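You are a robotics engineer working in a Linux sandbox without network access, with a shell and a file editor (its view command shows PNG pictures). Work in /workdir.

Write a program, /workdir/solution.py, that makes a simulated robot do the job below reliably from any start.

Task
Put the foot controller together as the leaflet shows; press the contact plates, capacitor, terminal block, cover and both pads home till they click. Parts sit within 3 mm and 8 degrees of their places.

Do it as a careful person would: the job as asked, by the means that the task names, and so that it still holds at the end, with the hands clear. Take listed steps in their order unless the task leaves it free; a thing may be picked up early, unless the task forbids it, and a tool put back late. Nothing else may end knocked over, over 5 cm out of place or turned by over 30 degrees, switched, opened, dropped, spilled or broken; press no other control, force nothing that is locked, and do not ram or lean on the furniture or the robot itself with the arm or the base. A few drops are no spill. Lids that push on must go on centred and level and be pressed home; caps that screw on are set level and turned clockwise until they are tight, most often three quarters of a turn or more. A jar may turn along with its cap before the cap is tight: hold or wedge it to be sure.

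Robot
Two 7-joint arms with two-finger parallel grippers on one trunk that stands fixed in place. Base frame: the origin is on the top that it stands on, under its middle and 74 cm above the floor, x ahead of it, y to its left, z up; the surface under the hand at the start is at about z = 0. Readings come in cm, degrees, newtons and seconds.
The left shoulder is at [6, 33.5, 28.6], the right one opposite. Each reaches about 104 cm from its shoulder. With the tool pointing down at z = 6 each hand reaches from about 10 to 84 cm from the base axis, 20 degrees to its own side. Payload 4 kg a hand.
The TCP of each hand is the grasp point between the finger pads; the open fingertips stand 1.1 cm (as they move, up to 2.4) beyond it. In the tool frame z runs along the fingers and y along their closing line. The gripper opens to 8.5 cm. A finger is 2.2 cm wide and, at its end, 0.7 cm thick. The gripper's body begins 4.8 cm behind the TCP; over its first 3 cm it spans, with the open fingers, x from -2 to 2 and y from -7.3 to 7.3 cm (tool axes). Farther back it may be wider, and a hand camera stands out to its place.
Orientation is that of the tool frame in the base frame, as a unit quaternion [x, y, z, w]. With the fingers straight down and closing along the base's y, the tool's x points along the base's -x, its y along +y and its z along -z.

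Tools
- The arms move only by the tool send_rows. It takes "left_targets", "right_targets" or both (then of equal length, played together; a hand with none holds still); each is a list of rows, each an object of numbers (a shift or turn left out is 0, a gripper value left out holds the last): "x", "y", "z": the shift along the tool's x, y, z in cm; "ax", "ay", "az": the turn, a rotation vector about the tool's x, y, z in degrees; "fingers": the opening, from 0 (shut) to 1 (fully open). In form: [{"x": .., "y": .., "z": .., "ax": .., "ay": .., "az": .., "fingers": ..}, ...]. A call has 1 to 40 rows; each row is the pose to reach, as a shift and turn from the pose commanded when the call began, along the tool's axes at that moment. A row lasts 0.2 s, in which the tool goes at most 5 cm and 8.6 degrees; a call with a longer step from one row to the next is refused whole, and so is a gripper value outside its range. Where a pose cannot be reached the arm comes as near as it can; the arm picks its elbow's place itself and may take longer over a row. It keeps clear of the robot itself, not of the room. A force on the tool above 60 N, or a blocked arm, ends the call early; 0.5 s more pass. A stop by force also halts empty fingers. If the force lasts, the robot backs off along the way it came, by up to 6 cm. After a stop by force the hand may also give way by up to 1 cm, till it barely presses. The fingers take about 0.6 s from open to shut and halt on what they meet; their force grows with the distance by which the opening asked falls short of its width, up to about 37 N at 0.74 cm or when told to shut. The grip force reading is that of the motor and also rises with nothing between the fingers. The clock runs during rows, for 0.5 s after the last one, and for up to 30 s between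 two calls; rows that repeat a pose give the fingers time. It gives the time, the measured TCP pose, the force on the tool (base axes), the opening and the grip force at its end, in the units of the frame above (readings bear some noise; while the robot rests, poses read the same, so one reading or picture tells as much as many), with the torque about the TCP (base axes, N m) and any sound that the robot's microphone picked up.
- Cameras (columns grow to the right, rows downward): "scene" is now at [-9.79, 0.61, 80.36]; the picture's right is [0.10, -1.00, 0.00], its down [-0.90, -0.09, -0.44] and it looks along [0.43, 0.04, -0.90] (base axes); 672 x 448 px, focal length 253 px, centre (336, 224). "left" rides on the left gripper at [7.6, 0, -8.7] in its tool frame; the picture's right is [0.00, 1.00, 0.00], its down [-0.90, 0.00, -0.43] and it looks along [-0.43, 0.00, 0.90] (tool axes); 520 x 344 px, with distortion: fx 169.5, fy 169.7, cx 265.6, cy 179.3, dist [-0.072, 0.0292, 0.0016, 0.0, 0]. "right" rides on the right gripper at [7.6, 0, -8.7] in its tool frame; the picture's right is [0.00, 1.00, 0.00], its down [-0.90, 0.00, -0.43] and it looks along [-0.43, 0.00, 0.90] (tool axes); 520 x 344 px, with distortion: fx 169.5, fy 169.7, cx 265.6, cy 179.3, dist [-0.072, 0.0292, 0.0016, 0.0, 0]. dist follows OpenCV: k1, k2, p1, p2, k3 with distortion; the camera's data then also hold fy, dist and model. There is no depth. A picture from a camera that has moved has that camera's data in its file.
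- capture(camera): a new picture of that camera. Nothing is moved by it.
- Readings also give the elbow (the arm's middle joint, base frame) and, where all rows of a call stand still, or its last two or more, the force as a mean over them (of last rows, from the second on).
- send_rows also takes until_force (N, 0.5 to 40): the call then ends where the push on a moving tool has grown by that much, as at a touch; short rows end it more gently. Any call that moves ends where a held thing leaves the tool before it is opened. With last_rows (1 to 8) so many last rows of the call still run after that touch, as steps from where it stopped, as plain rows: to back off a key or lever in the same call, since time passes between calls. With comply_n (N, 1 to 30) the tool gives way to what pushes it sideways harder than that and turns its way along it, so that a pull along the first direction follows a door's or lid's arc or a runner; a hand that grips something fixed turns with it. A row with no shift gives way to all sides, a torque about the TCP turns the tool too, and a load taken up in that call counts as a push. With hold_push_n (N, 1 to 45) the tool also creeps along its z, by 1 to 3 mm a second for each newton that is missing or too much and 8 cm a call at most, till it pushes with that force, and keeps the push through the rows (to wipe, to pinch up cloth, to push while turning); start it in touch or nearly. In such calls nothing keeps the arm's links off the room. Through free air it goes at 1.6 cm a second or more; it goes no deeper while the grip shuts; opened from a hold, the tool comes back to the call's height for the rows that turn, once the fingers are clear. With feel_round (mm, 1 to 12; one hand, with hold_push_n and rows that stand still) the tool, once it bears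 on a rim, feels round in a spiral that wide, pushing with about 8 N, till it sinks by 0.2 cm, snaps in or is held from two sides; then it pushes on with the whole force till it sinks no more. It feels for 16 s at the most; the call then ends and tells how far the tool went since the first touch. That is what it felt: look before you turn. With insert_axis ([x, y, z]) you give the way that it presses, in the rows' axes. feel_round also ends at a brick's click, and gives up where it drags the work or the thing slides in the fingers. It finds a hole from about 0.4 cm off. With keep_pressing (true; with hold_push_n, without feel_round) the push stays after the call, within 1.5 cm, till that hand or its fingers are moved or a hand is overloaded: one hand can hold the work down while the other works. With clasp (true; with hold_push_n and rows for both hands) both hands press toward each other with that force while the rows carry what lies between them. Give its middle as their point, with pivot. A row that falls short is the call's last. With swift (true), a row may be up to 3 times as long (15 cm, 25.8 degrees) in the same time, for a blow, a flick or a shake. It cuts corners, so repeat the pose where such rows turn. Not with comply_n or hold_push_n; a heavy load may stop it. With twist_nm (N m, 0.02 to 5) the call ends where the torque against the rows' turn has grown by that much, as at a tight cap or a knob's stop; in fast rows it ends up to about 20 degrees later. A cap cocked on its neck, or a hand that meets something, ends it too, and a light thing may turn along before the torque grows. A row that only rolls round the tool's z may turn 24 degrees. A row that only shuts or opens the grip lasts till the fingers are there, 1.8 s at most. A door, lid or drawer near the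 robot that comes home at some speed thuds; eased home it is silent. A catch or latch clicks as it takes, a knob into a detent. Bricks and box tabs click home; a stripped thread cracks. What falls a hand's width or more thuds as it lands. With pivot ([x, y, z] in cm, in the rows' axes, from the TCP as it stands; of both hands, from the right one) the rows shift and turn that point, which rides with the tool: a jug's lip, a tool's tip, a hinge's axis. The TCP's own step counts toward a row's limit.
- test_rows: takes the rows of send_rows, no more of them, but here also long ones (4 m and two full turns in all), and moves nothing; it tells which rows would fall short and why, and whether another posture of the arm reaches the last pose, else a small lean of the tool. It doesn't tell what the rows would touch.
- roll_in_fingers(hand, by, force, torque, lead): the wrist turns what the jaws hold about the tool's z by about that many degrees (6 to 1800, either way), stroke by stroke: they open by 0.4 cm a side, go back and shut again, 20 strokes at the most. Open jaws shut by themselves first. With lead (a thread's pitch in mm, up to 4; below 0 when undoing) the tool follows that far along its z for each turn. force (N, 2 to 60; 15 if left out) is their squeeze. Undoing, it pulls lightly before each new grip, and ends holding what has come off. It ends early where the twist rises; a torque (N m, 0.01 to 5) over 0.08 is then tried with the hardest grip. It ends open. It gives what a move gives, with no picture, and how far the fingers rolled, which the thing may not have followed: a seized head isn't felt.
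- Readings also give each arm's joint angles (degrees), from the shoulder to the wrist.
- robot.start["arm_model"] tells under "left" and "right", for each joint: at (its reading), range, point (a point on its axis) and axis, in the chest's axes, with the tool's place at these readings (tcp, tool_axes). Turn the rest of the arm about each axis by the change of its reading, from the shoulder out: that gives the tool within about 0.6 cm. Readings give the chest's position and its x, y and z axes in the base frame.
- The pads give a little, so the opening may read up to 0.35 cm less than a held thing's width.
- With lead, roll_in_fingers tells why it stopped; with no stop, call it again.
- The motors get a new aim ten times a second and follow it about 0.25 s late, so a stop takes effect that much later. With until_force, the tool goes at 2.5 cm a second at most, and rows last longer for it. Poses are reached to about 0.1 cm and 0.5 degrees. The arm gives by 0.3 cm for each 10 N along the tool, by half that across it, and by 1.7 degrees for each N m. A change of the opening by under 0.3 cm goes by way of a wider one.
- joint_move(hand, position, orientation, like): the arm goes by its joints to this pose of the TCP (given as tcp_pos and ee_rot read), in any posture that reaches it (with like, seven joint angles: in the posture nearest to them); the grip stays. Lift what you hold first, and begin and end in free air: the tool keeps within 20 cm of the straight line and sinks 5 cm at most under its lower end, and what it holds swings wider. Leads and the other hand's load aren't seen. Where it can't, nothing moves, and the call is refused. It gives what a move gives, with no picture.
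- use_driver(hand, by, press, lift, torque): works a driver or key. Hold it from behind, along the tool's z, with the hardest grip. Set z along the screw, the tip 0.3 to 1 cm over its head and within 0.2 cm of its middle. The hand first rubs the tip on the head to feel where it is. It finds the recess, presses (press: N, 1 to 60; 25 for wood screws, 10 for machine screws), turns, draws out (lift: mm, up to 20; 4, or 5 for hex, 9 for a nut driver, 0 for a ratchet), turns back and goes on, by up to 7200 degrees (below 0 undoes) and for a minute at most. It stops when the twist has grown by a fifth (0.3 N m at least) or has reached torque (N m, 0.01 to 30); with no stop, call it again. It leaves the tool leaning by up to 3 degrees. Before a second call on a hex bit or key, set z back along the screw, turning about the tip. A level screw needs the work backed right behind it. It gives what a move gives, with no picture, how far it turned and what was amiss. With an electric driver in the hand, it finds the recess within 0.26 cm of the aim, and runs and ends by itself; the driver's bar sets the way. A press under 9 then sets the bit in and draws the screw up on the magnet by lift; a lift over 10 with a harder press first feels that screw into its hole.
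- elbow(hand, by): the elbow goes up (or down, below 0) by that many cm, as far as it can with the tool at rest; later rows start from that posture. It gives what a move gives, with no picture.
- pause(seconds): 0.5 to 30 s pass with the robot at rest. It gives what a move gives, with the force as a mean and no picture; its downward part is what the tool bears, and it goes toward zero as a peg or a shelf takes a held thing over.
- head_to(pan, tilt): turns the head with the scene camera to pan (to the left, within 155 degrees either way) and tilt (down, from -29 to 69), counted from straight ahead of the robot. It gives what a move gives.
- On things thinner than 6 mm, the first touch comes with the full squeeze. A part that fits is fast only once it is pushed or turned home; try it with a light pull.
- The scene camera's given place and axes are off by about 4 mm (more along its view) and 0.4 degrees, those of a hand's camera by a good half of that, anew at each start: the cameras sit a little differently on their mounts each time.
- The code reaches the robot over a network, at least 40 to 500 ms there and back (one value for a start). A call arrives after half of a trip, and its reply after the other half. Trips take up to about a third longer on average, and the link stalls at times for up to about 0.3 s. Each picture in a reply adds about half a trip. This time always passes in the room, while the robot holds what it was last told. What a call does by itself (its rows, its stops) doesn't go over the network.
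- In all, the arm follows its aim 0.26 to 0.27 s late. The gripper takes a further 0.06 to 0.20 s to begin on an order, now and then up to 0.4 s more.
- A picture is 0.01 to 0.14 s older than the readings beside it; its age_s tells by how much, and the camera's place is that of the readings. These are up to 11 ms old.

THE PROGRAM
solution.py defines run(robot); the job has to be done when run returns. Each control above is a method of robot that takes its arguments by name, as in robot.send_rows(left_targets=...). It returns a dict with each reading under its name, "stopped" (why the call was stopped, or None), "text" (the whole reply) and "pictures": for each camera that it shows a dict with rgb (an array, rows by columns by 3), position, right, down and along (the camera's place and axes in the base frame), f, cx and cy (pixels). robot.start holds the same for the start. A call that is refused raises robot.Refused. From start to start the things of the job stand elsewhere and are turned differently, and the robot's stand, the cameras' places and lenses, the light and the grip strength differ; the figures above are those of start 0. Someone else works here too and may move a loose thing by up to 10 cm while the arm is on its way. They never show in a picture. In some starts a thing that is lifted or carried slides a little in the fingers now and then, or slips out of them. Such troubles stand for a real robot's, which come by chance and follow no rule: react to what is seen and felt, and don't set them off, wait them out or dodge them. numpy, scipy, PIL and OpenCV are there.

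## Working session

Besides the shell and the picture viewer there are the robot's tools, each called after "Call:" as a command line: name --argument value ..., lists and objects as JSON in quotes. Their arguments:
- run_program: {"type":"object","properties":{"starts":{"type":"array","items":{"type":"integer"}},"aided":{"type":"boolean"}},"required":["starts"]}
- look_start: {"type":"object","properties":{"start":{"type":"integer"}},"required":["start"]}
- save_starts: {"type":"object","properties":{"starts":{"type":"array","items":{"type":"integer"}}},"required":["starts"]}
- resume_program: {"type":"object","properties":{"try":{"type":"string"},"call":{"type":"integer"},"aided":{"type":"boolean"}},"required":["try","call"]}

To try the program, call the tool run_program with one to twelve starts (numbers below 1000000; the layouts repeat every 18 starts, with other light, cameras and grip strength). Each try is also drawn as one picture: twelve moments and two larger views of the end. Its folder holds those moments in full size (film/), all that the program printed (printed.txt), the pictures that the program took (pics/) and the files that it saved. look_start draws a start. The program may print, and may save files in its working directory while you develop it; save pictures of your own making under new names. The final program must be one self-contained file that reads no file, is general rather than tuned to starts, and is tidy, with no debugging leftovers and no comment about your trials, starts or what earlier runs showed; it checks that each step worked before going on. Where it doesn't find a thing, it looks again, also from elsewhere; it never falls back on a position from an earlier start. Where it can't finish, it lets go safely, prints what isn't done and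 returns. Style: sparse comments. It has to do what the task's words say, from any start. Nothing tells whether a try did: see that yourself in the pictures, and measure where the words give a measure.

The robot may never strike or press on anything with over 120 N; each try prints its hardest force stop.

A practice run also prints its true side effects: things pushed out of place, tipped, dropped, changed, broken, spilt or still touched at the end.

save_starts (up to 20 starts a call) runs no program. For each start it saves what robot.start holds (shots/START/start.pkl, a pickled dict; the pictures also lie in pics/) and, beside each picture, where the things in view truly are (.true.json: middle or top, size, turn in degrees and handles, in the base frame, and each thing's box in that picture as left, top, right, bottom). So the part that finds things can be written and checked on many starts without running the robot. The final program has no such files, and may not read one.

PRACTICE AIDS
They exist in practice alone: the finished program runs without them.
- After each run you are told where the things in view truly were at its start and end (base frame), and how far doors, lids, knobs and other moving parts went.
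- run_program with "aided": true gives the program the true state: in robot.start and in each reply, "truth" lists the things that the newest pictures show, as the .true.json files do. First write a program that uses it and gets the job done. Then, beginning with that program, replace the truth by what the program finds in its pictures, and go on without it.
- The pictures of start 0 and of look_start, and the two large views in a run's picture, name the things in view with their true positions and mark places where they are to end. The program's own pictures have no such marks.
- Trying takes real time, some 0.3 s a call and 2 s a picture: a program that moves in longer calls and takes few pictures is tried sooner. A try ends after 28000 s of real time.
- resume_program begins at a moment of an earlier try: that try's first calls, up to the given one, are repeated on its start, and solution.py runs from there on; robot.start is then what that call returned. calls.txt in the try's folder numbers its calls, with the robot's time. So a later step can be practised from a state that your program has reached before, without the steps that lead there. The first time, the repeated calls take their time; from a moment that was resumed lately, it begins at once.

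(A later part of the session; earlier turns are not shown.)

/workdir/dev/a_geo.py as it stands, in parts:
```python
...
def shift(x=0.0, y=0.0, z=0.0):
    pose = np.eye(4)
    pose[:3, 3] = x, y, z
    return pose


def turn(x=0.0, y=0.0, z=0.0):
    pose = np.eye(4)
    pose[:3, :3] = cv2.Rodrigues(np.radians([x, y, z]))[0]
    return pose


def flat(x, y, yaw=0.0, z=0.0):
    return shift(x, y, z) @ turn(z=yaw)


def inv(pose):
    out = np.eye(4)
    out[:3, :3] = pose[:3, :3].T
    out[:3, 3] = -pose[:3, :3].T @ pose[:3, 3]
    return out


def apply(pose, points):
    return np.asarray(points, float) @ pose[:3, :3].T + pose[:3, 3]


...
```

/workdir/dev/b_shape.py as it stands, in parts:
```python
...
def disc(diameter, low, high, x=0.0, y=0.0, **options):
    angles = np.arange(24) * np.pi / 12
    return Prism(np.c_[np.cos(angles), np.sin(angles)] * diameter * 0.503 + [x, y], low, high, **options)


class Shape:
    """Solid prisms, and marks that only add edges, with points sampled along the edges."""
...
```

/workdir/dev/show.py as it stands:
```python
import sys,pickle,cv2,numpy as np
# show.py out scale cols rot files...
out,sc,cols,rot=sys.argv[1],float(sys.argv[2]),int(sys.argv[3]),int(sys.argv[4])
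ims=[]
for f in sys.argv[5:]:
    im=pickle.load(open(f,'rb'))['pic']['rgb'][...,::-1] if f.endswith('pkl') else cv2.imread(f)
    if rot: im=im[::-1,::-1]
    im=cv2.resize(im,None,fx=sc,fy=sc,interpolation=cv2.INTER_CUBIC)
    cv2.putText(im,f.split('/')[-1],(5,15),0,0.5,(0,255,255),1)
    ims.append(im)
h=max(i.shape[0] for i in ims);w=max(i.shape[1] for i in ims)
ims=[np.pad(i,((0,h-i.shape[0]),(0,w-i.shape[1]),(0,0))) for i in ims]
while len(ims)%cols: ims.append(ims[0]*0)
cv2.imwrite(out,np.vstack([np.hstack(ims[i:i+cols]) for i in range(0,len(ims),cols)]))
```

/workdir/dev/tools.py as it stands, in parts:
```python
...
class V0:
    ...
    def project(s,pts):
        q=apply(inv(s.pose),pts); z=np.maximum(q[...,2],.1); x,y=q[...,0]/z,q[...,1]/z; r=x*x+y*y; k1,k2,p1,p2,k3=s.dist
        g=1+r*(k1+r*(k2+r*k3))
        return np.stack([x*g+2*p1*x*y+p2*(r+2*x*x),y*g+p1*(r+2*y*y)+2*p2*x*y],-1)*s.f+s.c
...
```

Call:
run_program --starts '[1,3,5,8,10,11,13,16,17]' --aided true

```text
start 1: the program ran to its end; ended at 116 s after 93 calls; force stops 0; side effects: none; picture: runs/008_start1/film.png
truly, at the start (base frame, cm): porcelain block middle [41.6, 26.7, 1.3], turned 14.0 degrees; carbon rod middle [31.4, 35.5, 1.4], turned -90.0 degrees; carbon rod middle [36.4, 35.5, 1.4], turned -90.0 degrees; porcelain plate middle [42.8, 35.3, 0.4], turned -87.0 degrees; return spring middle [12.7, 2.6, 1.1], turned 132.0 degrees; plunger middle [32.1, 25.1, 1.7], turned 61.0 degrees; contact plate middle [13.3, 15.3, 1.1], turned -55.0 degrees; contact plate middle [20.3, 33.8, 1.1], turned -75.0 degrees; capacitor middle [33.7, -17.6, 1.0], turned 123.0 degrees; terminal block middle [44.6, 19.5, 0.9], turned -28.0 degrees; controller cover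 middle [18.5, -12.7, 2.0], turned 176.0 degrees; toe pad middle [20.4, -2.0, 0.6], turned 108.0 degrees; heel pad middle [35.0, -5.9, 0.6], turned -14.0 degrees; controller leaflet middle [59.1, 4.0, 13.3], turned -85.0 degrees; controller base middle [26.4, 12.0, 1.3], turned -90.0 degrees; armature middle [39.9, -28.1, 6.7], turned -90.0 degrees
truly, at the end (base frame, cm): porcelain block middle [41.6, 26.7, 1.3], turned 14.0 degrees; carbon rod middle [31.4, 35.5, 1.4], turned -90.0 degrees; carbon rod middle [36.4, 35.5, 1.4], turned -90.0 degrees; porcelain plate middle [47.3, 36.6, 0.4], turned -56.0 degrees; return spring middle [12.7, 2.6, 1.1], turned 132.0 degrees; plunger middle [32.1, 25.1, 1.7], turned 61.0 degrees; contact plate middle [13.3, 15.3, 1.1], turned -55.0 degrees; contact plate middle [20.3, 33.8, 1.1], turned -75.0 degrees; capacitor middle [33.7, -17.6, 1.0], turned 123.0 degrees; terminal block middle [44.6, 19.5, 0.9], turned -28.0 degrees; controller cover middle [18.5, -12.7, 2.0], turned 176.0 degrees; toe pad middle [20.4, -2.0, 0.6], turned 108.0 degrees; heel pad middle [35.0, -5.9, 0.6], turned -14.0 degrees; stud sleeve middle [39.9, -41.1, 4.5], turned -90.0 degrees; stud sleeve middle [39.9, -35.3, 4.5], turned -90.0 degrees; folded blue t-shirt middle [23.6, 53.5, 3.1], turned -89.0 degrees

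start 3: the program ran to its end; ended at 118 s after 92 calls; force stops 0; side effects: none; picture: runs/008_start3/film.png
truly, at the start (base frame, cm): porcelain block middle [52.4, 60.4, 1.3], turned 37.0 degrees; carbon rod middle [75.6, 52.4, 1.4], turned -135.0 degrees; carbon rod middle [79.1, 48.9, 1.4], turned -135.0 degrees; porcelain plate middle [79.8, 37.3, 0.4], turned -71.0 degrees; return spring middle [33.9, 42.9, 1.1], turned -112.0 degrees; plunger middle [71.5, 39.7, 1.7], turned 143.0 degrees; contact plate middle [66.1, 51.7, 1.1], turned -53.0 degrees; contact plate middle [71.8, 45.3, 1.1], turned 34.0 degrees; capacitor middle [60.8, 53.2, 1.0], turned -59.0 degrees; terminal block middle [75.4, 31.7, 0.9], turned -91.0 degrees; controller cover middle [36.8, 27.5, 2.0], turned -44.0 degrees; toe pad middle [41.3, 45.3, 0.6], turned 100.0 degrees; heel pad middle [53.4, 23.5, 0.6], turned -3.0 degrees; armature middle [36.6, 1.4, 6.7], turned -135.0 degrees; stud sleeve middle [31.5, -3.7, 4.5], turned -135.0 degrees; stud sleeve middle [27.4, -7.8, 4.5], turned -135.0 degrees
truly, at the end (base frame, cm): porcelain block middle [55.3, 65.6, 1.3], turned 40.0 degrees; carbon rod middle [79.1, 48.9, 1.4], turned -135.0 degrees; porcelain plate middle [79.8, 37.3, 0.4], turned -71.0 degrees; plunger middle [71.5, 39.7, 1.7], turned 143.0 degrees; contact plate middle [66.1, 51.7, 1.1], turned -53.0 degrees; contact plate middle [71.8, 45.3, 1.1], turned 34.0 degrees; capacitor middle [60.8, 53.2, 1.0], turned -59.0 degrees; terminal block middle [75.4, 31.7, 0.9], turned -91.0 degrees; controller cover middle [36.8, 27.5, 2.0], turned -44.0 degrees; toe pad middle [41.3, 45.3, 0.6], turned 100.0 degrees; heel pad middle [53.4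, 23.5, 0.6], turned -3.0 degrees; motor leaflet middle [31.7, -31.0, 13.3], turned -135.0 degrees; stud sleeve middle [27.4, -7.8, 4.5], turned -135.0 degrees; stud sleeve middle [31.5, -3.7, 4.5], turned -135.0 degrees; thrust collar middle [19.4, -12.3, 0.4], turned -135.0 degrees; armature middle [36.6, 1.4, 6.7], turned -135.0 degrees
SHORT left (np.float64(0.6816250317058075), np.float64(0.18625865639689398)) None ["left joints allow a turn about the tool's z of"]
SHORT left (np.float64(0.6613622305514593), np.float64(0.3717246424687002)) None ["left joints allow a turn about the tool's z of"]

start 5: the program ran to its end; ended at 99 s after 87 calls; force stops 0; side effects: none; picture: runs/008_start5/film.png
truly, at the start (base frame, cm): porcelain block middle [60.8, 27.5, 1.3], turned 172.0 degrees; carbon rod middle [75.6, 52.4, 1.4], turned -135.0 degrees; carbon rod middle [79.1, 48.9, 1.4], turned -135.0 degrees; porcelain plate middle [87.5, 47.8, 0.4], turned -89.0 degrees; return spring middle [44.5, 26.5, 1.1], turned -156.0 degrees; plunger middle [45.4, 4.6, 1.7], turned 145.0 degrees; contact plate middle [59.1, 57.4, 1.1], turned 39.0 degrees; contact plate middle [77.9, 40.5, 1.1], turned -97.0 degrees; capacitor middle [70.5, 40.8, 1.0], turned -70.0 degrees; terminal block middle [45.9, 19.8, 0.9], turned 148.0 degrees; controller cover middle [34.5, 36.5, 2.0], turned -58.0 degrees; toe pad middle [37.7, 17.8, 0.6], turned -154.0 degrees; heel pad middle [51.3, 24.6, 0.6], turned -175.0 degrees; armature middle [36.6, 1.4, 6.7], turned -135.0 degrees; stud sleeve middle [31.5, -3.7, 4.5], turned -135.0 degrees; oil ring middle [33.2, 9.3, 0.4], turned -135.0 degrees
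truly, at the end (base frame, cm): porcelain block middle [60.8, 27.5, 1.3], turned 172.0 degrees; carbon rod middle [75.6, 52.4, 1.4], turned -135.0 degrees; carbon rod middle [79.1, 48.9, 1.4], turned -135.0 degrees; porcelain plate middle [87.5, 47.8, 0.4], turned -89.0 degrees; return spring middle [44.5, 26.5, 1.1], turned -156.0 degrees; plunger middle [45.4, 4.6, 1.7], turned 145.0 degrees; contact plate middle [59.1, 57.4, 1.1], turned 39.0 degrees; contact plate middle [77.9, 40.5, 1.1], turned -97.0 degrees; capacitor middle [70.5, 40.8, 1.0], turned -70.0 degrees; terminal block middle [45.9, 19.8, 0.9], turned 148.0 degrees; controller cover middle [34.5, 36.5, 2.0], turned -58.0 degrees; toe pad middle [37.7, 17.8, 0.6], turned -154.0 degrees; heel pad middle [51.3, 24.6, 0.6], turned -175.0 degrees; motor leaflet middle [31.7, -31.0, 13.3], turned -135.0 degrees; stud sleeve middle [27.4, -7.8, 4.5], turned -135.0 degrees; stud sleeve middle [31.5, -3.7, 4.5], turned -135.0 degrees
no look close_15_porcelain-plate [87.5 47.8  0.4]

start 8: the program ran to its end; ended at 104 s after 86 calls; force stops 0; side effects: none; picture: runs/008_start8/film.png
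truly, at the start (base frame, cm): porcelain block middle [24.9, 31.4, 1.3], turned 35.0 degrees; carbon rod middle [31.4, 40.5, 1.4], turned -90.0 degrees; carbon rod middle [36.4, 40.5, 1.4], turned -90.0 degrees; porcelain plate middle [44.0, 44.7, 0.4], turned -90.0 degrees; return spring middle [11.3, 24.4, 1.1], turned 26.0 degrees; plunger middle [33.8, -13.0, 1.7], turned -108.0 degrees; contact plate middle [17.0, 10.6, 1.1], turned 97.0 degrees; contact plate middle [34.6, 32.6, 1.1], turned 20.0 degrees; capacitor middle [25.4, 39.1, 1.0], turned -101.0 degrees; terminal block middle [41.1, 0.6, 0.9], turned -143.0 degrees; controller cover middle [18.8, -4.5, 2.0], turned 103.0 degrees; toe pad middle [42.4, 6.4, 0.6], turned 34.0 degrees; heel pad middle [49.5, -13.5, 0.6], turned 124.0 degrees; folded blue t-shirt middle [23.6, 58.5, 3.1], turned -89.0 degrees; armature middle [39.9, -23.1, 6.7], turned -90.0 degrees; folded blue t-shirt middle [23.9, 58.9, 1.0], turned -91.0 degrees
truly, at the end (base frame, cm): porcelain block middle [24.9, 31.4, 1.3], turned 35.0 degrees; carbon rod middle [31.4, 40.5, 1.4], turned -90.0 degrees; carbon rod middle [36.4, 40.5, 1.4], turned -90.0 degrees; porcelain plate middle [44.0, 44.7, 0.4], turned -90.0 degrees; return spring middle [11.3, 24.4, 1.1], turned 26.0 degrees; plunger middle [33.8, -13.0, 1.7], turned -108.0 degrees; contact plate middle [17.0, 10.6, 1.1], turned 97.0 degrees; contact plate middle [34.6, 32.6, 1.1], turned 20.0 degrees; capacitor middle [25.4, 39.1, 1.0], turned -101.0 degrees; terminal block middle [41.1, 0.6, 0.9], turned -143.0 degrees; controller cover middle [18.8, -4.5, 2.0], turned 103.0 degrees; toe pad middle [42.4, 6.4, 0.6], turned 34.0 degrees; heel pad middle [49.5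, -13.5, 0.6], turned 124.0 degrees; controller base middle [26.4, 17.0, 1.3], turned -90.0 degrees; folded blue t-shirt middle [23.6, 58.5, 3.1], turned -89.0 degrees; controller leaflet middle [60.7, 15.3, 13.3], turned -88.0 degrees
0008342866803)) None ['right hand out of reach, approached as far as the arm can', "right joints allow a turn about the tool's z of"]
SHORT right (np.float64(5.126126042177623), np.float64(4.010008342866803)) None ['right hand out of reach, approached as far as the arm can', "right joints allow a turn about the tool's z of"]
SHORT right (np.float64(0.5971599450733449), np.float64(0.41221848959414986)) None ["right joints allow a turn about the tool's z of"]
SHORT right (np.float64(62.05520779112741), np.float64(37.78100023138166)) stopped in row 5 (right hand): the arm was blocked (hand on the other arm); the commanded pose is now the measured one ["right joints allow a turn about the tool's z of", 'the left forearm leant on something, up to 21 N', 'stops so far', 'stopped in row 5 (right hand)']
SHORT left (np.float64(25.857229845902797), np.float64(3.1420476304938787)) None ['left hand out of reach, approached as far as the arm can', "left joints allow a turn about the tool's z of", 'stops so far']
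SHORT left (np.float64(28.66885367781844), np.float64(3.219042841971414)) None ['left hand out of reach, approached as far as the arm can', "left joints allow a turn about the tool's z of", 'stops so far']
SHORT left (np.float64(28.91517154158868), np.float64(3.219042841971397)) None ['left hand out of reach, approached as far as the arm can', "left joints allow a turn about the tool's z of", 'stops so far']
SHORT left (np.float64(31.44021541401235), np.float64(3.219042841971397)) None ['left hand out of reach, approached as far as the arm can', "left joints allow a turn about the tool's z of", 'stops so far']
SHORT left (np.float64(36.261162265956195), np.float64(3.219042841971414)) None ['left hand out of reach, approached as far as the arm can', "left joints allow a turn about the tool's z of", 'stops so far']
SHORT left (np.float64(38.30498517005332), np.float64(3.219042841971414)) None ['left hand out of reach, approached as far as the arm can', "left joints allow a turn about the tool's z of", 'stops so far']
SHORT left (np.float64(32.718228864044576), np.float64(80.35903165987845)) stopped in row 3 (left hand): the arm was blocked (forearm on the other arm); the commanded pose is now the measured one ['left hand out of reach, approached as far as the arm can', "left joints allow a turn about the tool's z of", 'the left forearm leant on something, up to 135 N', 'hardest press of base, trunk or arm so far', 'stops so far', 'stopped in row 3 (left hand)']

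start 10: the program ran to its end; ended at 110 s after 87 calls; force stops 0; side effects: none; picture: runs/008_start10/film.png
truly, at the start (base frame, cm): porcelain block middle [10.6, 20.9, 1.3], turned 138.0 degrees; carbon rod middle [31.4, 35.5, 1.4], turned -90.0 degrees; carbon rod middle [36.4, 35.5, 1.4], turned -90.0 degrees; porcelain plate middle [10.3, 9.7, 0.4], turned -62.0 degrees; return spring middle [13.5, 29.2, 1.1], turned 83.0 degrees; plunger middle [38.4, 7.4, 1.7], turned -156.0 degrees; contact plate middle [44.6, 34.8, 1.1], turned -3.0 degrees; contact plate middle [24.5, 27.4, 1.1], turned 34.0 degrees; capacitor middle [41.6, 23.0, 1.0], turned -118.0 degrees; terminal block middle [17.1, 12.0, 0.9], turned 164.0 degrees; controller cover middle [21.9, -8.3, 2.0], turned 166.0 degrees; toe pad middle [35.3, -5.5, 0.6], turned 56.0 degrees; heel pad middle [41.4, -14.4, 0.6], turned 32.0 degrees; controller leaflet middle [59.0, 14.5, 13.3], turned -93.0 degrees; controller base middle [26.4, 12.0, 1.3], turned -90.0 degrees; folded blue t-shirt middle [23.6, 53.5, 3.1], turned -89.0 degrees
truly, at the end (base frame, cm): porcelain block middle [10.6, 20.9, 1.3], turned 138.0 degrees; carbon rod middle [31.4, 35.5, 1.4], turned -90.0 degrees; carbon rod middle [36.4, 35.5, 1.4], turned -90.0 degrees; porcelain plate middle [10.3, 9.7, 0.4], turned -62.0 degrees; plunger middle [38.4, 7.4, 1.7], turned -156.0 degrees; contact plate middle [44.6, 34.8, 1.1], turned -3.0 degrees; contact plate middle [24.5, 27.4, 1.1], turned 34.0 degrees; capacitor middle [41.6, 23.0, 1.0], turned -118.0 degrees; terminal block middle [17.1, 12.0, 0.9], turned 164.0 degrees; controller cover middle [21.9, -8.3, 2.0], turned 166.0 degrees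; toe pad middle [35.3, -5.5, 0.6], turned 56.0 degrees; heel pad middle [41.4, -14.4, 0.6], turned 32.0 degrees; stud sleeve middle [39.9, -41.1, 4.5], turned -90.0 degrees; stud sleeve middle [39.9, -35.3, 4.5], turned -90.0 degrees; folded blue t-shirt middle [23.6, 53.5, 3.1], turned -89.0 degrees; bronze bush middle [31.9, -43.5, 0.9], turned -90.0 degrees
no look close_15_return-spring [13.5 29.2  1.1]
SHORT right (np.float64(0.6827151675479313), np.float64(0.6859826884527547)) None ["right joints allow a turn about the tool's z of"]

start 11: the program ran to its end; ended at 97 s after 86 calls; force stops 0; side effects: none; picture: runs/008_start11/film.png
truly, at the start (base frame, cm): porcelain block middle [53.1, 61.9, 1.3], turned 135.0 degrees; carbon rod middle [75.3, 52.0, 1.4], turned -136.0 degrees; carbon rod middle [79.1, 48.9, 1.4], turned -135.0 degrees; porcelain plate middle [45.9, 47.6, 0.4], turned 72.0 degrees; return spring middle [65.7, 49.7, 1.1], turned 105.0 degrees; plunger middle [62.5, 26.3, 1.7], turned -152.0 degrees; contact plate middle [61.0, 68.1, 1.1], turned 138.0 degrees; contact plate middle [68.4, 37.0, 1.1], turned 82.0 degrees; capacitor middle [59.6, 51.3, 1.0], turned -142.0 degrees; terminal block middle [91.3, 40.0, 0.9], turned -10.0 degrees; controller cover middle [39.6, 29.0, 2.0], turned -26.0 degrees; toe pad middle [29.3, 22.6, 0.6], turned 77.0 degrees; heel pad middle [50.5, 17.0, 0.6], turned 5.0 degrees; armature middle [36.6, 1.4, 6.7], turned -135.0 degrees; stud sleeve middle [31.5, -3.7, 4.5], turned -135.0 degrees; stud sleeve middle [27.4, -7.8, 4.5], turned -135.0 degrees
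truly, at the end (base frame, cm): porcelain block middle [53.1, 61.9, 1.3], turned 135.0 degrees; carbon rod middle [75.3, 52.0, 1.4], turned -136.0 degrees; carbon rod middle [79.1, 48.9, 1.4], turned -135.0 degrees; porcelain plate middle [45.9, 47.6, 0.4], turned 72.0 degrees; return spring middle [65.7, 49.7, 1.1], turned 105.0 degrees; plunger middle [62.5, 26.3, 1.7], turned -152.0 degrees; contact plate middle [61.0, 68.1, 1.1], turned 138.0 degrees; contact plate middle [68.4, 37.0, 1.1], turned 82.0 degrees; capacitor middle [59.6, 51.3, 1.0], turned -142.0 degrees; terminal block middle [91.3, 40.0, 0.9], turned -10.0 degrees; controller cover middle [39.6, 29.0, 2.0], turned -26.0 degrees; toe pad middle [29.3, 22.6, 0.6], turned 77.0 degrees; heel pad middle [50.5, 17.0, 0.6], turned 5.0 degrees; motor leaflet middle [31.7, -31.0, 13.3], turned -135.0 degrees; stud sleeve middle [27.4, -7.8, 4.5], turned -135.0 degrees; stud sleeve middle [31.5, -3.7, 4.5], turned -135.0 degrees
no look close_11_terminal-block [91.3 40.   0.9]

start 13: the program ran to its end; ended at 135 s after 92 calls; force stops 0; side effects: none; picture: runs/008_start13/film.png
truly, at the start (base frame, cm): porcelain block middle [38.7, 22.8, 1.3], turned -163.0 degrees; carbon rod middle [31.4, 35.5, 1.4], turned -90.0 degrees; carbon rod middle [36.4, 35.5, 1.4], turned -90.0 degrees; porcelain plate middle [4.7, 15.6, 0.4], turned 128.0 degrees; return spring middle [47.2, 26.7, 1.1], turned 56.0 degrees; plunger middle [15.5, 0.1, 1.7], turned 44.0 degrees; contact plate middle [42.3, 30.4, 1.1], turned -74.0 degrees; contact plate middle [39.8, 15.7, 1.1], turned 94.0 degrees; capacitor middle [18.2, 19.2, 1.0], turned -134.0 degrees; terminal block middle [46.6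, 34.4, 0.9], turned -166.0 degrees; controller cover middle [27.6, -12.0, 2.0], turned 112.0 degrees; toe pad middle [48.4, -9.3, 0.6], turned 153.0 degrees; heel pad middle [42.2, 2.6, 0.6], turned 11.0 degrees; controller base middle [26.4, 12.0, 1.3], turned -90.0 degrees; controller leaflet middle [60.1, 16.1, 13.3], turned -90.0 degrees; folded blue t-shirt middle [23.6, 53.5, 3.1], turned -89.0 degrees
truly, at the end (base frame, cm): porcelain block middle [38.7, 22.8, 1.3], turned -163.0 degrees; carbon rod middle [31.4, 35.5, 1.4], turned -90.0 degrees; carbon rod middle [36.4, 35.5, 1.4], turned -90.0 degrees; porcelain plate middle [4.7, 15.6, 0.4], turned 128.0 degrees; return spring middle [47.2, 26.7, 1.1], turned 56.0 degrees; plunger middle [15.5, 0.1, 1.7], turned 44.0 degrees; contact plate middle [42.3, 30.4, 1.1], turned -74.0 degrees; contact plate middle [39.8, 15.7, 1.1], turned 94.0 degrees; capacitor middle [18.2, 19.2, 1.0], turned -134.0 degrees; terminal block middle [41.7, 36.0, 0.9], turned -163.0 degrees; controller cover middle [27.6, -12.0, 2.0], turned 112.0 degrees; toe pad middle [48.4, -9.3, 0.6], turned 153.0 degrees; heel pad middle [42.2, 2.6, 0.6], turned 11.0 degrees; stud sleeve middle [39.9, -41.1, 4.5], turned -90.0 degrees; stud sleeve middle [39.9, -35.3, 4.5], turned -90.0 degrees; folded blue t-shirt middle [23.6, 53.5, 3.1], turned -89.0 degrees

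start 16: the program ran to its end; ended at 106 s after 93 calls; force stops 0; side effects: none; picture: runs/008_start16/film.png
truly, at the start (base frame, cm): porcelain block middle [35.1, 25.8, 1.3], turned -22.0 degrees; carbon rod middle [31.4, 35.5, 1.4], turned -90.0 degrees; carbon rod middle [36.4, 35.5, 1.4], turned -90.0 degrees; porcelain plate middle [47.4, 40.3, 0.4], turned -163.0 degrees; return spring middle [39.7, -9.8, 1.1], turned -3.0 degrees; plunger middle [42.1, 16.3, 1.7], turned -46.0 degrees; contact plate middle [7.9, 20.3, 1.1], turned -71.0 degrees; contact plate middle [36.0, 14.6, 1.1], turned 88.0 degrees; capacitor middle [19.9, 31.3, 1.0], turned -134.0 degrees; terminal block middle [41.0, -5.6, 0.9], turned -38.0 degrees; controller cover middle [23.2, -7.4, 2.0], turned -26.0 degrees; toe pad middle [37.1, -17.1, 0.6], turned 79.0 degrees; heel pad middle [48.3, -21.9, 0.6], turned -79.0 degrees; controller base middle [26.4, 12.0, 1.3], turned -90.0 degrees; controller leaflet middle [60.4, 12.1, 13.3], turned -88.0 degrees; armature middle [39.9, -28.1, 6.7], turned -90.0 degrees
truly, at the end (base frame, cm): porcelain block middle [35.1, 25.8, 1.3], turned -22.0 degrees; carbon rod middle [31.4, 35.5, 1.4], turned -90.0 degrees; carbon rod middle [36.4, 35.5, 1.4], turned -90.0 degrees; porcelain plate middle [47.4, 40.3, 0.4], turned -163.0 degrees; return spring middle [39.7, -9.8, 1.1], turned -3.0 degrees; plunger middle [42.6, 9.5, 1.7], turned -48.0 degrees; contact plate middle [7.9, 20.3, 1.1], turned -71.0 degrees; contact plate middle [36.0, 14.6, 1.1], turned 88.0 degrees; capacitor middle [19.9, 31.3, 1.0], turned -134.0 degrees; terminal block middle [41.0, -5.6, 0.9], turned -38.0 degrees; controller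 cover middle [23.2, -7.4, 2.0], turned -26.0 degrees; toe pad middle [37.1, -17.1, 0.6], turned 79.0 degrees; heel pad middle [48.3, -21.9, 0.6], turned -79.0 degrees; stud sleeve middle [39.9, -41.1, 4.5], turned -90.0 degrees; stud sleeve middle [39.9, -35.3, 4.5], turned -90.0 degrees; folded blue t-shirt middle [23.6, 53.5, 3.1], turned -89.0 degrees

start 17: the program ran to its end; ended at 117 s after 92 calls; force stops 0; side effects: none; picture: runs/008_start17/film.png
truly, at the start (base frame, cm): porcelain block middle [14.5, 25.9, 1.3], turned -92.0 degrees; carbon rod middle [31.4, 36.0, 1.4], turned -90.0 degrees; carbon rod middle [36.4, 35.5, 1.4], turned -90.0 degrees; porcelain plate middle [39.3, 20.2, 0.4], turned 96.0 degrees; return spring middle [22.2, 0.0, 1.1], turned -158.0 degrees; plunger middle [42.1, 1.3, 1.7], turned 176.0 degrees; contact plate middle [28.5, 31.3, 1.1], turned -10.0 degrees; contact plate middle [42.7, 36.1, 1.1], turned -127.0 degrees; capacitor middle [45.1, 21.6, 1.0], turned 133.0 degrees; terminal block middle [15.3, 4.9, 0.9], turned -151.0 degrees; controller cover middle [20.0, -12.6, 2.0], turned -23.0 degrees; toe pad middle [40.3, 13.2, 0.6], turned 5.0 degrees; heel pad middle [38.1, -9.4, 0.6], turned 38.0 degrees; folded blue t-shirt middle [23.6, 53.5, 3.1], turned -89.0 degrees; folded blue t-shirt middle [23.9, 53.9, 1.0], turned -91.0 degrees; controller base middle [26.4, 12.0, 1.3], turned -90.0 degrees
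truly, at the end (base frame, cm): porcelain block middle [14.5, 25.9, 1.3], turned -92.0 degrees; carbon rod middle [31.4, 36.0, 1.4], turned -90.0 degrees; carbon rod middle [36.4, 35.5, 1.4], turned -90.0 degrees; porcelain plate middle [39.3, 20.2, 0.4], turned 96.0 degrees; return spring middle [22.2, 0.0, 1.1], turned -158.0 degrees; plunger middle [42.1, 1.3, 1.7], turned 176.0 degrees; contact plate middle [28.5, 31.3, 1.1], turned -10.0 degrees; contact plate middle [42.7, 36.1, 1.1], turned -127.0 degrees; capacitor middle [45.1, 21.6, 1.0], turned 133.0 degrees; terminal block middle [15.3, 4.9, 0.9], turned -151.0 degrees; controller cover middle [20.0, -12.6, 2.0], turned -23.0 degrees; toe pad middle [40.3, 13.2, 0.6], turned 5.0 degrees; heel pad middle [38.1, -9.4, 0.6], turned 38.0 degrees; stud sleeve middle [39.9, -41.1, 4.5], turned -90.0 degrees; stud sleeve middle [39.9, -35.3, 4.5], turned -90.0 degrees; folded blue t-shirt middle [23.6, 53.5, 3.1], turned -89.0 degrees
no look close_14_porcelain-block [14.5 25.9  1.3]
```

```bash
cd /workdir; du -sh runs; df -h . | tail -1
```

```text
338M	runs
/dev/vda        252G  1.8G   80G   3% /
```

```bash
cd /workdir; head -3 runs/008_start8/printed.txt | cut -c1-220; python3 -c "
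import pickle,glob,numpy as np
from scipy.spatial.transform import Rotation as R
D=[(f,pickle.load(open(f,'rb'))) for f in glob.glob('runs/008_start8/*_*.pkl')]
for f,d in sorted(D,key=lambda a:a[1]['last']['clock']):
    l=d['last'];h=d['hand'];m=R.from_quat(l[h+'_ee_rot']).as_matrix()
    print(f[16:30],l['clock'],h,l[h+'_tcp_pos'],round(np.degrees(np.arctan2(-m[1,0],-m[0,0]))),l[h+'_joint angles'],l[h+'_elbow'])
"
```

```text
no look close_12_return-spring [11.3 24.4  1.1]
SHORT left (np.float64(31.79069989792612), np.float64(73.99278329474625)) None ['left hand out of reach, approached as far as the arm can', "left joints allow a turn about the tool's z of"]
SHORT right (np.float64(0.9220765837480626), np.float64(3.5328266160853232)) None ["right joints allow a turn about the tool's z of"]
survey_0.pkl 6.2 right [42.46, -7.9, 17.18] 0 [33.4, 26.3, -1.4, 99.1, 0.8, 54.6, 144.9] [21.67, -23.22, 66.41]
survey_1.pkl 9.8 right [20.37, -7.83, 17.09] 0 [50.9, 9.5, -10.4, 125.3, 2.5, 45.4, 117.1] [10.74, -28.2, 70.23]
survey_2.pkl 13.3 right [20.55, 13.87, 17.07] 0 [67.4, 32.3, -8.3, 89.2, 5.3, 58.9, 102.9] [15.03, -12.34, 64.34]
survey_3.pkl 16.7 right [42.39, 13.86, 17.21] 0 [48.7, 45.1, -7.0, 64.1, 5.3, 71.0, 124.6] [26.18, -11.38, 58.47]
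survey_4.pkl 26.9 left [42.16, 34.73, 17.02] -20 [10.6, 17.4, 17.0, 114.6, -6.6, 48.7, -150.2] [18.61, 31.01, 68.74]
survey_5.pkl 30.4 left [22.06, 31.43, 16.99] -40 [24.7, 0.7, 9.7, 137.4, 6.4, 52.9, -159.5] [6.65, 32.98, 70.72]
base_0.pkl 35.7 left [27.24, 12.54, 7.98] -80 [40.2, 22.9, -4.2, 132.1, 3.4, 25.3, -147.0] [18.54, 22.99, 67.48]
close_6_heel-p 41.8 left [48.13, -16.18, 6.06] -120 [52.3, 63.9, -6.1, 46.5, 16.6, 75.6, -120.3] [29.49, 3.51, 47.27]
close_7_plunge 47.1 left [33.05, -14.48, 5.95] -120 [53.8, 47.7, -11.3, 83.3, 10.8, 50.0, -128.6] [24.48, 8.46, 57.05]
close_8_contro 52.4 left [18.47, -4.88, 8.89] -120 [62.3, 30.9, -13.0, 112.9, 10.9, 37.3, -142.3] [16.52, 14.14, 64.81]
close_9_termin 57.8 left [40.14, -0.87, 6.11] -120 [36.5, 41.4, -12.5, 97.8, 12.3, 42.2, -115.3] [28.62, 17.0, 60.15]
close_10_toe-p 62.4 left [41.53, 4.58, 6.01] -120 [30.0, 39.2, -12.7, 103.2, 12.7, 39.0, -110.0] [29.23, 20.36, 61.61]
close_11_conta 68.0 left [16.16, 9.27, 5.99] -120 [58.5, 24.3, -10.2, 139.6, 14.4, 16.9, -141.8] [15.47, 18.52, 67.01]
close_13_porce 78.5 right [26.55, 25.92, 11.16] -59 [63.9, 50.5, -11.5, 65.9, 7.4, 60.5, 46.8] [20.62, -4.32, 55.22]
close_14_conta 83.3 right [34.56, 30.99, 5.99] -100 [65.5, 69.1, -1.9, 33.2, 2.1, 77.6, 13.3] [22.94, 2.6, 43.69]
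close_15_capac 88.1 right [28.2, 35.04, 9.73] -100 [70.5, 61.5, -2.9, 43.8, 1.7, 66.7, 7.6] [18.94, 1.82, 48.56]
close_16_carbo 94.9 left [17.53, 25.51, 27.05] -81 [30.1, -23.5, -4.9, 130.4, 0.9, 72.1, -133.8] [-8.3, 41.89, 67.33]
close_17_carbo 98.2 left [17.53, 25.51, 27.05] -81 [30.1, -23.5, -4.9, 130.4, 0.9, 72.1, -133.8] [-8.3, 41.89, 67.33]
close_18_porce 101.6 left [17.53, 25.51, 27.05] -81 [30.1, -23.5, -4.9, 130.4, 0.9, 72.1, -133.8] [-8.3, 41.89, 67.33]
```

View /workdir/runs/008_start8/film.png

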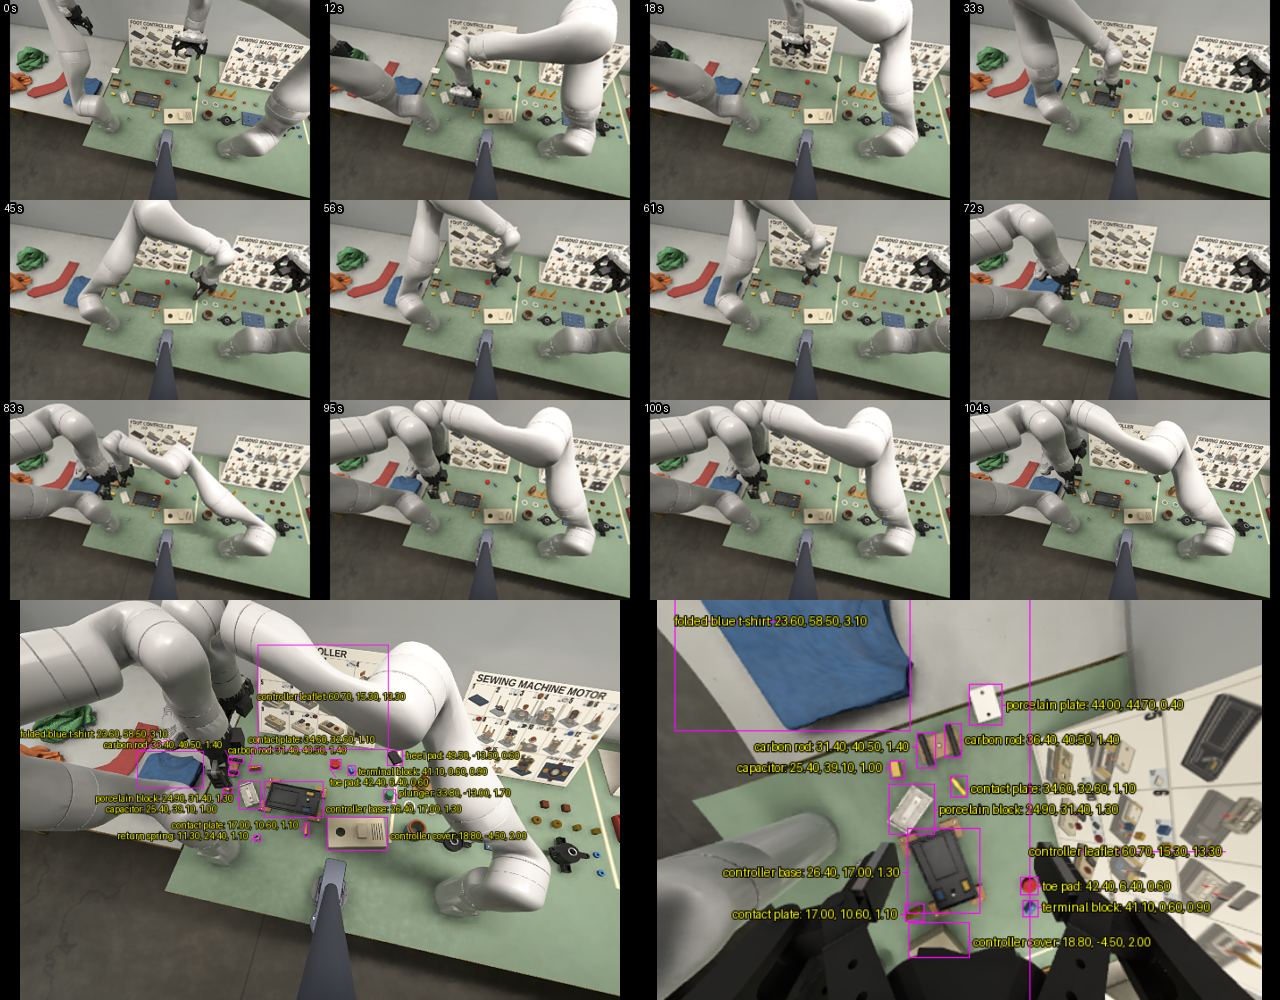

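```bash
cd /workdir
cat > dev/c_parts.py <<'EOF'

def walls(length, width, thickness, low, high, x=0.0, y=0.0, **options):
    return ([box(thickness, width, low, high, x + s * (length - thickness) / 2, y, **options) for s in (-1, 1)]
            + [box(length, thickness, low, high, x, y + s * (width - thickness) / 2, **options) for s in (-1, 1)])

SH = {
 'porcelain block': Shape([box(8.3, 4.5, 0, 0.5, edges='b'), *walls(8.3, 4.5, 0.27, 0.5, 1.38, edges='tu'), box(5.8, 1.2, 0.5, 1.4), *[disc(0.5, 1.4, 2.5, x) for x in (-1.9, 1.9)]]),
 'carbon rod': Shape([disc(1.2, -2.8, 2.8, frame=shift(z=0.6) @ turn(y=90))]),
 'contact plate': Shape([box(0.7, 3.78, 0, 2.18)]),
 'porcelain plate': Shape([box(5.6, 4.4, 0, 0.8)], [disc(0.66, 0, 0.8, x, edges='t') for x in (-1.9, 1.9)]),
 'terminal block': Shape([box(2.57, 1.37, 0, 1.77)]),
 'capacitor': Shape([box(2.57, 1.37, 0, 1.97)]),
 'return spring': Shape([disc(1.5, 0, 2.15)]),
 'plunger': Shape([disc(3.38, 0, 0.35), disc(2.56, 0.35, 3.32)]),
 'controller cover': Shape([box(17, 9.17, 0, 2.73), box(2.55, 4.35, 2.73, 3.96, -1.5)], [disc(2.83, 0, 2.73, 4.8, edges='t')]),
 'heel pad': Shape([box(3.28, 5.06, 0, 1.17)]),
 'toe pad': Shape([disc(3.48, 0, 1.08)]),
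 'controller base': Shape([box(17,9.2,0,.7)]),
}
EOF
cat >> dev/tools.py <<'EOF'
def tpose(t):
    return flat(t['centre'][0],t['centre'][1],t['yaw'],t['centre'][2]-.6 if t['name']=='carbon rod' else t['foot_top_z'][0])
def hullmask(v,sh,T):
    m=np.zeros(v.rgb.shape[:2],np.uint8)
    for s in sh.solids: cv2.fillConvexPoly(m,cv2.convexHull(np.round(v.project(apply(T,s.corners)).clip(-2000,2000)*8).astype(np.int32)),1,8,3)
    return m
EOF
cat > tmp/t3.py <<'EOF'
for f in ['a_geo','b_shape','c_parts','tools']: exec(open(f'dev/{f}.py').read())
import collections
S=collections.defaultdict(list)
def feat(rgb):
    L=np.log(cv2.GaussianBlur(rgb,(0,0),.6)+8); return np.dstack([L[...,0]-L[...,1],L[...,2]-L[...,1],L[...,1]])
for d in sorted(glob.glob('runs/008*'))+['runs/006_start0']:
    M=collections.defaultdict(list)
    for f in glob.glob(d+'/*.pkl'):
        v=V0(f); F=feat(v.rgb); g=-(F[...,0]+F[...,1])/2; sel=(g>.1)&(F[...,0]<-.04)&(g<.35)&(F[...,2]>4); sel[200:]&=v.hand=='scene'
        mat=np.median(F[sel],0); M[v.hand].append(mat); F-=mat
        if v.hand=='scene': continue
        S['mat'].append(F[sel][::200])
        for t in v.D['truth']:
            if t['name'] in SH:
                T=tpose(t); 
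                if apply(inv(v.pose),T[:3,3])[2]<8: continue
                m=hullmask(v,SH[t['name']],T); m[195:]=0; m=cv2.erode(m,np.ones((7,7)))>0
                if m.sum()>10: S[t['name']].append(F[m][np.random.randint(0,m.sum(),100)])
                if t['name']=='controller base':
                    m=hullmask(v,Shape([box(3.8,1.4,0,.8,8*a,5.35*b) for a in(-1,1) for b in (-1,1)]),T); m[195:]=0; m=cv2.erode(m,np.ones((7,7)))>0
                    if m.sum()>10: S['wood'].append(F[m][np.random.randint(0,m.sum(),100)])
    print(d[9:],*[f"{h} {np.median(m,0).round(2)} sd{np.std(m,0)[:2].round(3)}" for h,m in M.items()])
for k,a in S.items():
    a=np.vstack(a); print(f'{k:18}',*[np.percentile(a[:,i],[3,15,50,85,97]).round(2) for i in range(3)])
EOF
python3 tmp/t3.py; python3 dev/show.py tmp/a.png 1.2 3 1 runs/008_start{1,3,5,10,11,13,16,17,8}/survey_4.pkl runs/008_start{17,5,10}/survey_0.pkl
```

```text
start1 scene [-0.12 -0.2   5.03] sd[0. 0.] right [-0.14 -0.19  4.93] sd[0.003 0.006] left [-0.1  -0.19  4.91] sd[0.    0.003]
start10 scene [-0.16 -0.15  5.04] sd[0. 0.] right [-0.24 -0.1   5.09] sd[0.003 0.004] left [-0.12 -0.15  5.09] sd[0.001 0.002]
start11 left [-0.1  -0.23  5.02] sd[0.006 0.003] scene [-0.09 -0.23  4.82] sd[0. 0.]
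start13 right [-0.07 -0.23  4.83] sd[0.003 0.002] scene [-0.08 -0.26  4.94] sd[0. 0.] left [-0.06 -0.25  4.93] sd[0.002 0.001]
start16 right [-0.07 -0.19  4.82] sd[0.003 0.004] scene [-0.09 -0.17  4.97] sd[0. 0.] left [-0.13 -0.14  5.1 ] sd[0.002 0.002]
start17 left [-0.16 -0.18  4.92] sd[0.003 0.002] scene [-0.14 -0.21  4.92] sd[0. 0.] right [-0.13 -0.23  4.55] sd[0.002 0.003]
start3 scene [-0.12 -0.21  5.03] sd[0. 0.] left [-0.11 -0.24  5.14] sd[0.003 0.003]
start5 left [-0.12 -0.22  5.13] sd[0.003 0.003] scene [-0.12 -0.21  5.03] sd[0. 0.]
start8 scene [-0.11 -0.18  5.16] sd[0. 0.] right [-0.11 -0.18  5.01] sd[0.003 0.003] left [-0.1  -0.19  5.06] sd[0.002 0.003]
start0 right [-0.12 -0.19  4.96] sd[0.005 0.005] left [-0.08 -0.21  4.85] sd[0.004 0.004]
mat                [-0.02 -0.01 -0.    0.01  0.03] [-0.02 -0.01 -0.    0.01  0.02] [-0.5  -0.21  0.    0.1   0.21]
return spring      [0.   0.08 0.11 0.13 0.15] [-0.01  0.04  0.1   0.13  0.15] [-1.16 -0.69 -0.28 -0.    0.2 ]
contact plate      [0.06 0.17 0.26 0.36 0.4 ] [-1.18 -1.04 -0.75 -0.36 -0.04] [-0.96 -0.73 -0.46  0.13  0.53]
controller cover   [0.04 0.12 0.18 0.19 0.2 ] [-0.09 -0.07  0.01  0.04  0.07] [-0.81 -0.48  0.06  0.35  0.45]
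toe pad            [0.12 0.99 1.09 1.19 1.25] [-0.08 -0.01  0.05  0.08  0.1 ] [-1.77 -1.34 -0.93 -0.73 -0.5 ]
porcelain block    [0.07 0.11 0.15 0.16 0.17] [0.02 0.05 0.11 0.12 0.14] [-0.57 -0.31  0.16  0.38  0.52]
carbon rod         [0.06 0.13 0.15 0.18 0.32] [-0.08  0.07  0.16  0.18  0.19] [-1.6  -1.24 -0.92 -0.68 -0.49]
porcelain plate    [0.08 0.11 0.14 0.16 0.17] [0.04 0.1  0.12 0.14 0.18] [-0.42  0.18  0.44  0.54  0.6 ]
plunger            [-0.5  -0.43 -0.37 -0.23 -0.11] [-0.22 -0.2  -0.15 -0.07 -0.01] [-0.98 -0.81 -0.55 -0.07  0.09]
terminal block     [-0.36 -0.32 -0.21 -0.01  0.11] [0.17 0.3  0.44 0.49 0.53] [-1.24 -0.96 -0.35 -0.08  0.21]
capacitor          [0.19 0.26 0.3  0.32 0.33] [-0.92 -0.85 -0.69 -0.45 -0.31] [-0.75 -0.55 -0.03  0.25  0.34]
heel pad           [0.04 0.12 0.14 0.15 0.16] [0.03 0.11 0.16 0.18 0.19] [-1.84 -1.36 -0.93 -0.77 -0.69]
controller base    [0.03 0.11 0.13 0.15 0.34] [-0.21  0.14  0.18  0.2   0.22] [-1.78 -1.24 -0.7  -0.4  -0.17]
wood               [0.12 0.22 0.35 0.39 0.41] [-0.45 -0.26 -0.17 -0.    0.18] [-1.58 -0.66 -0.13  0.04  0.2 ]
```

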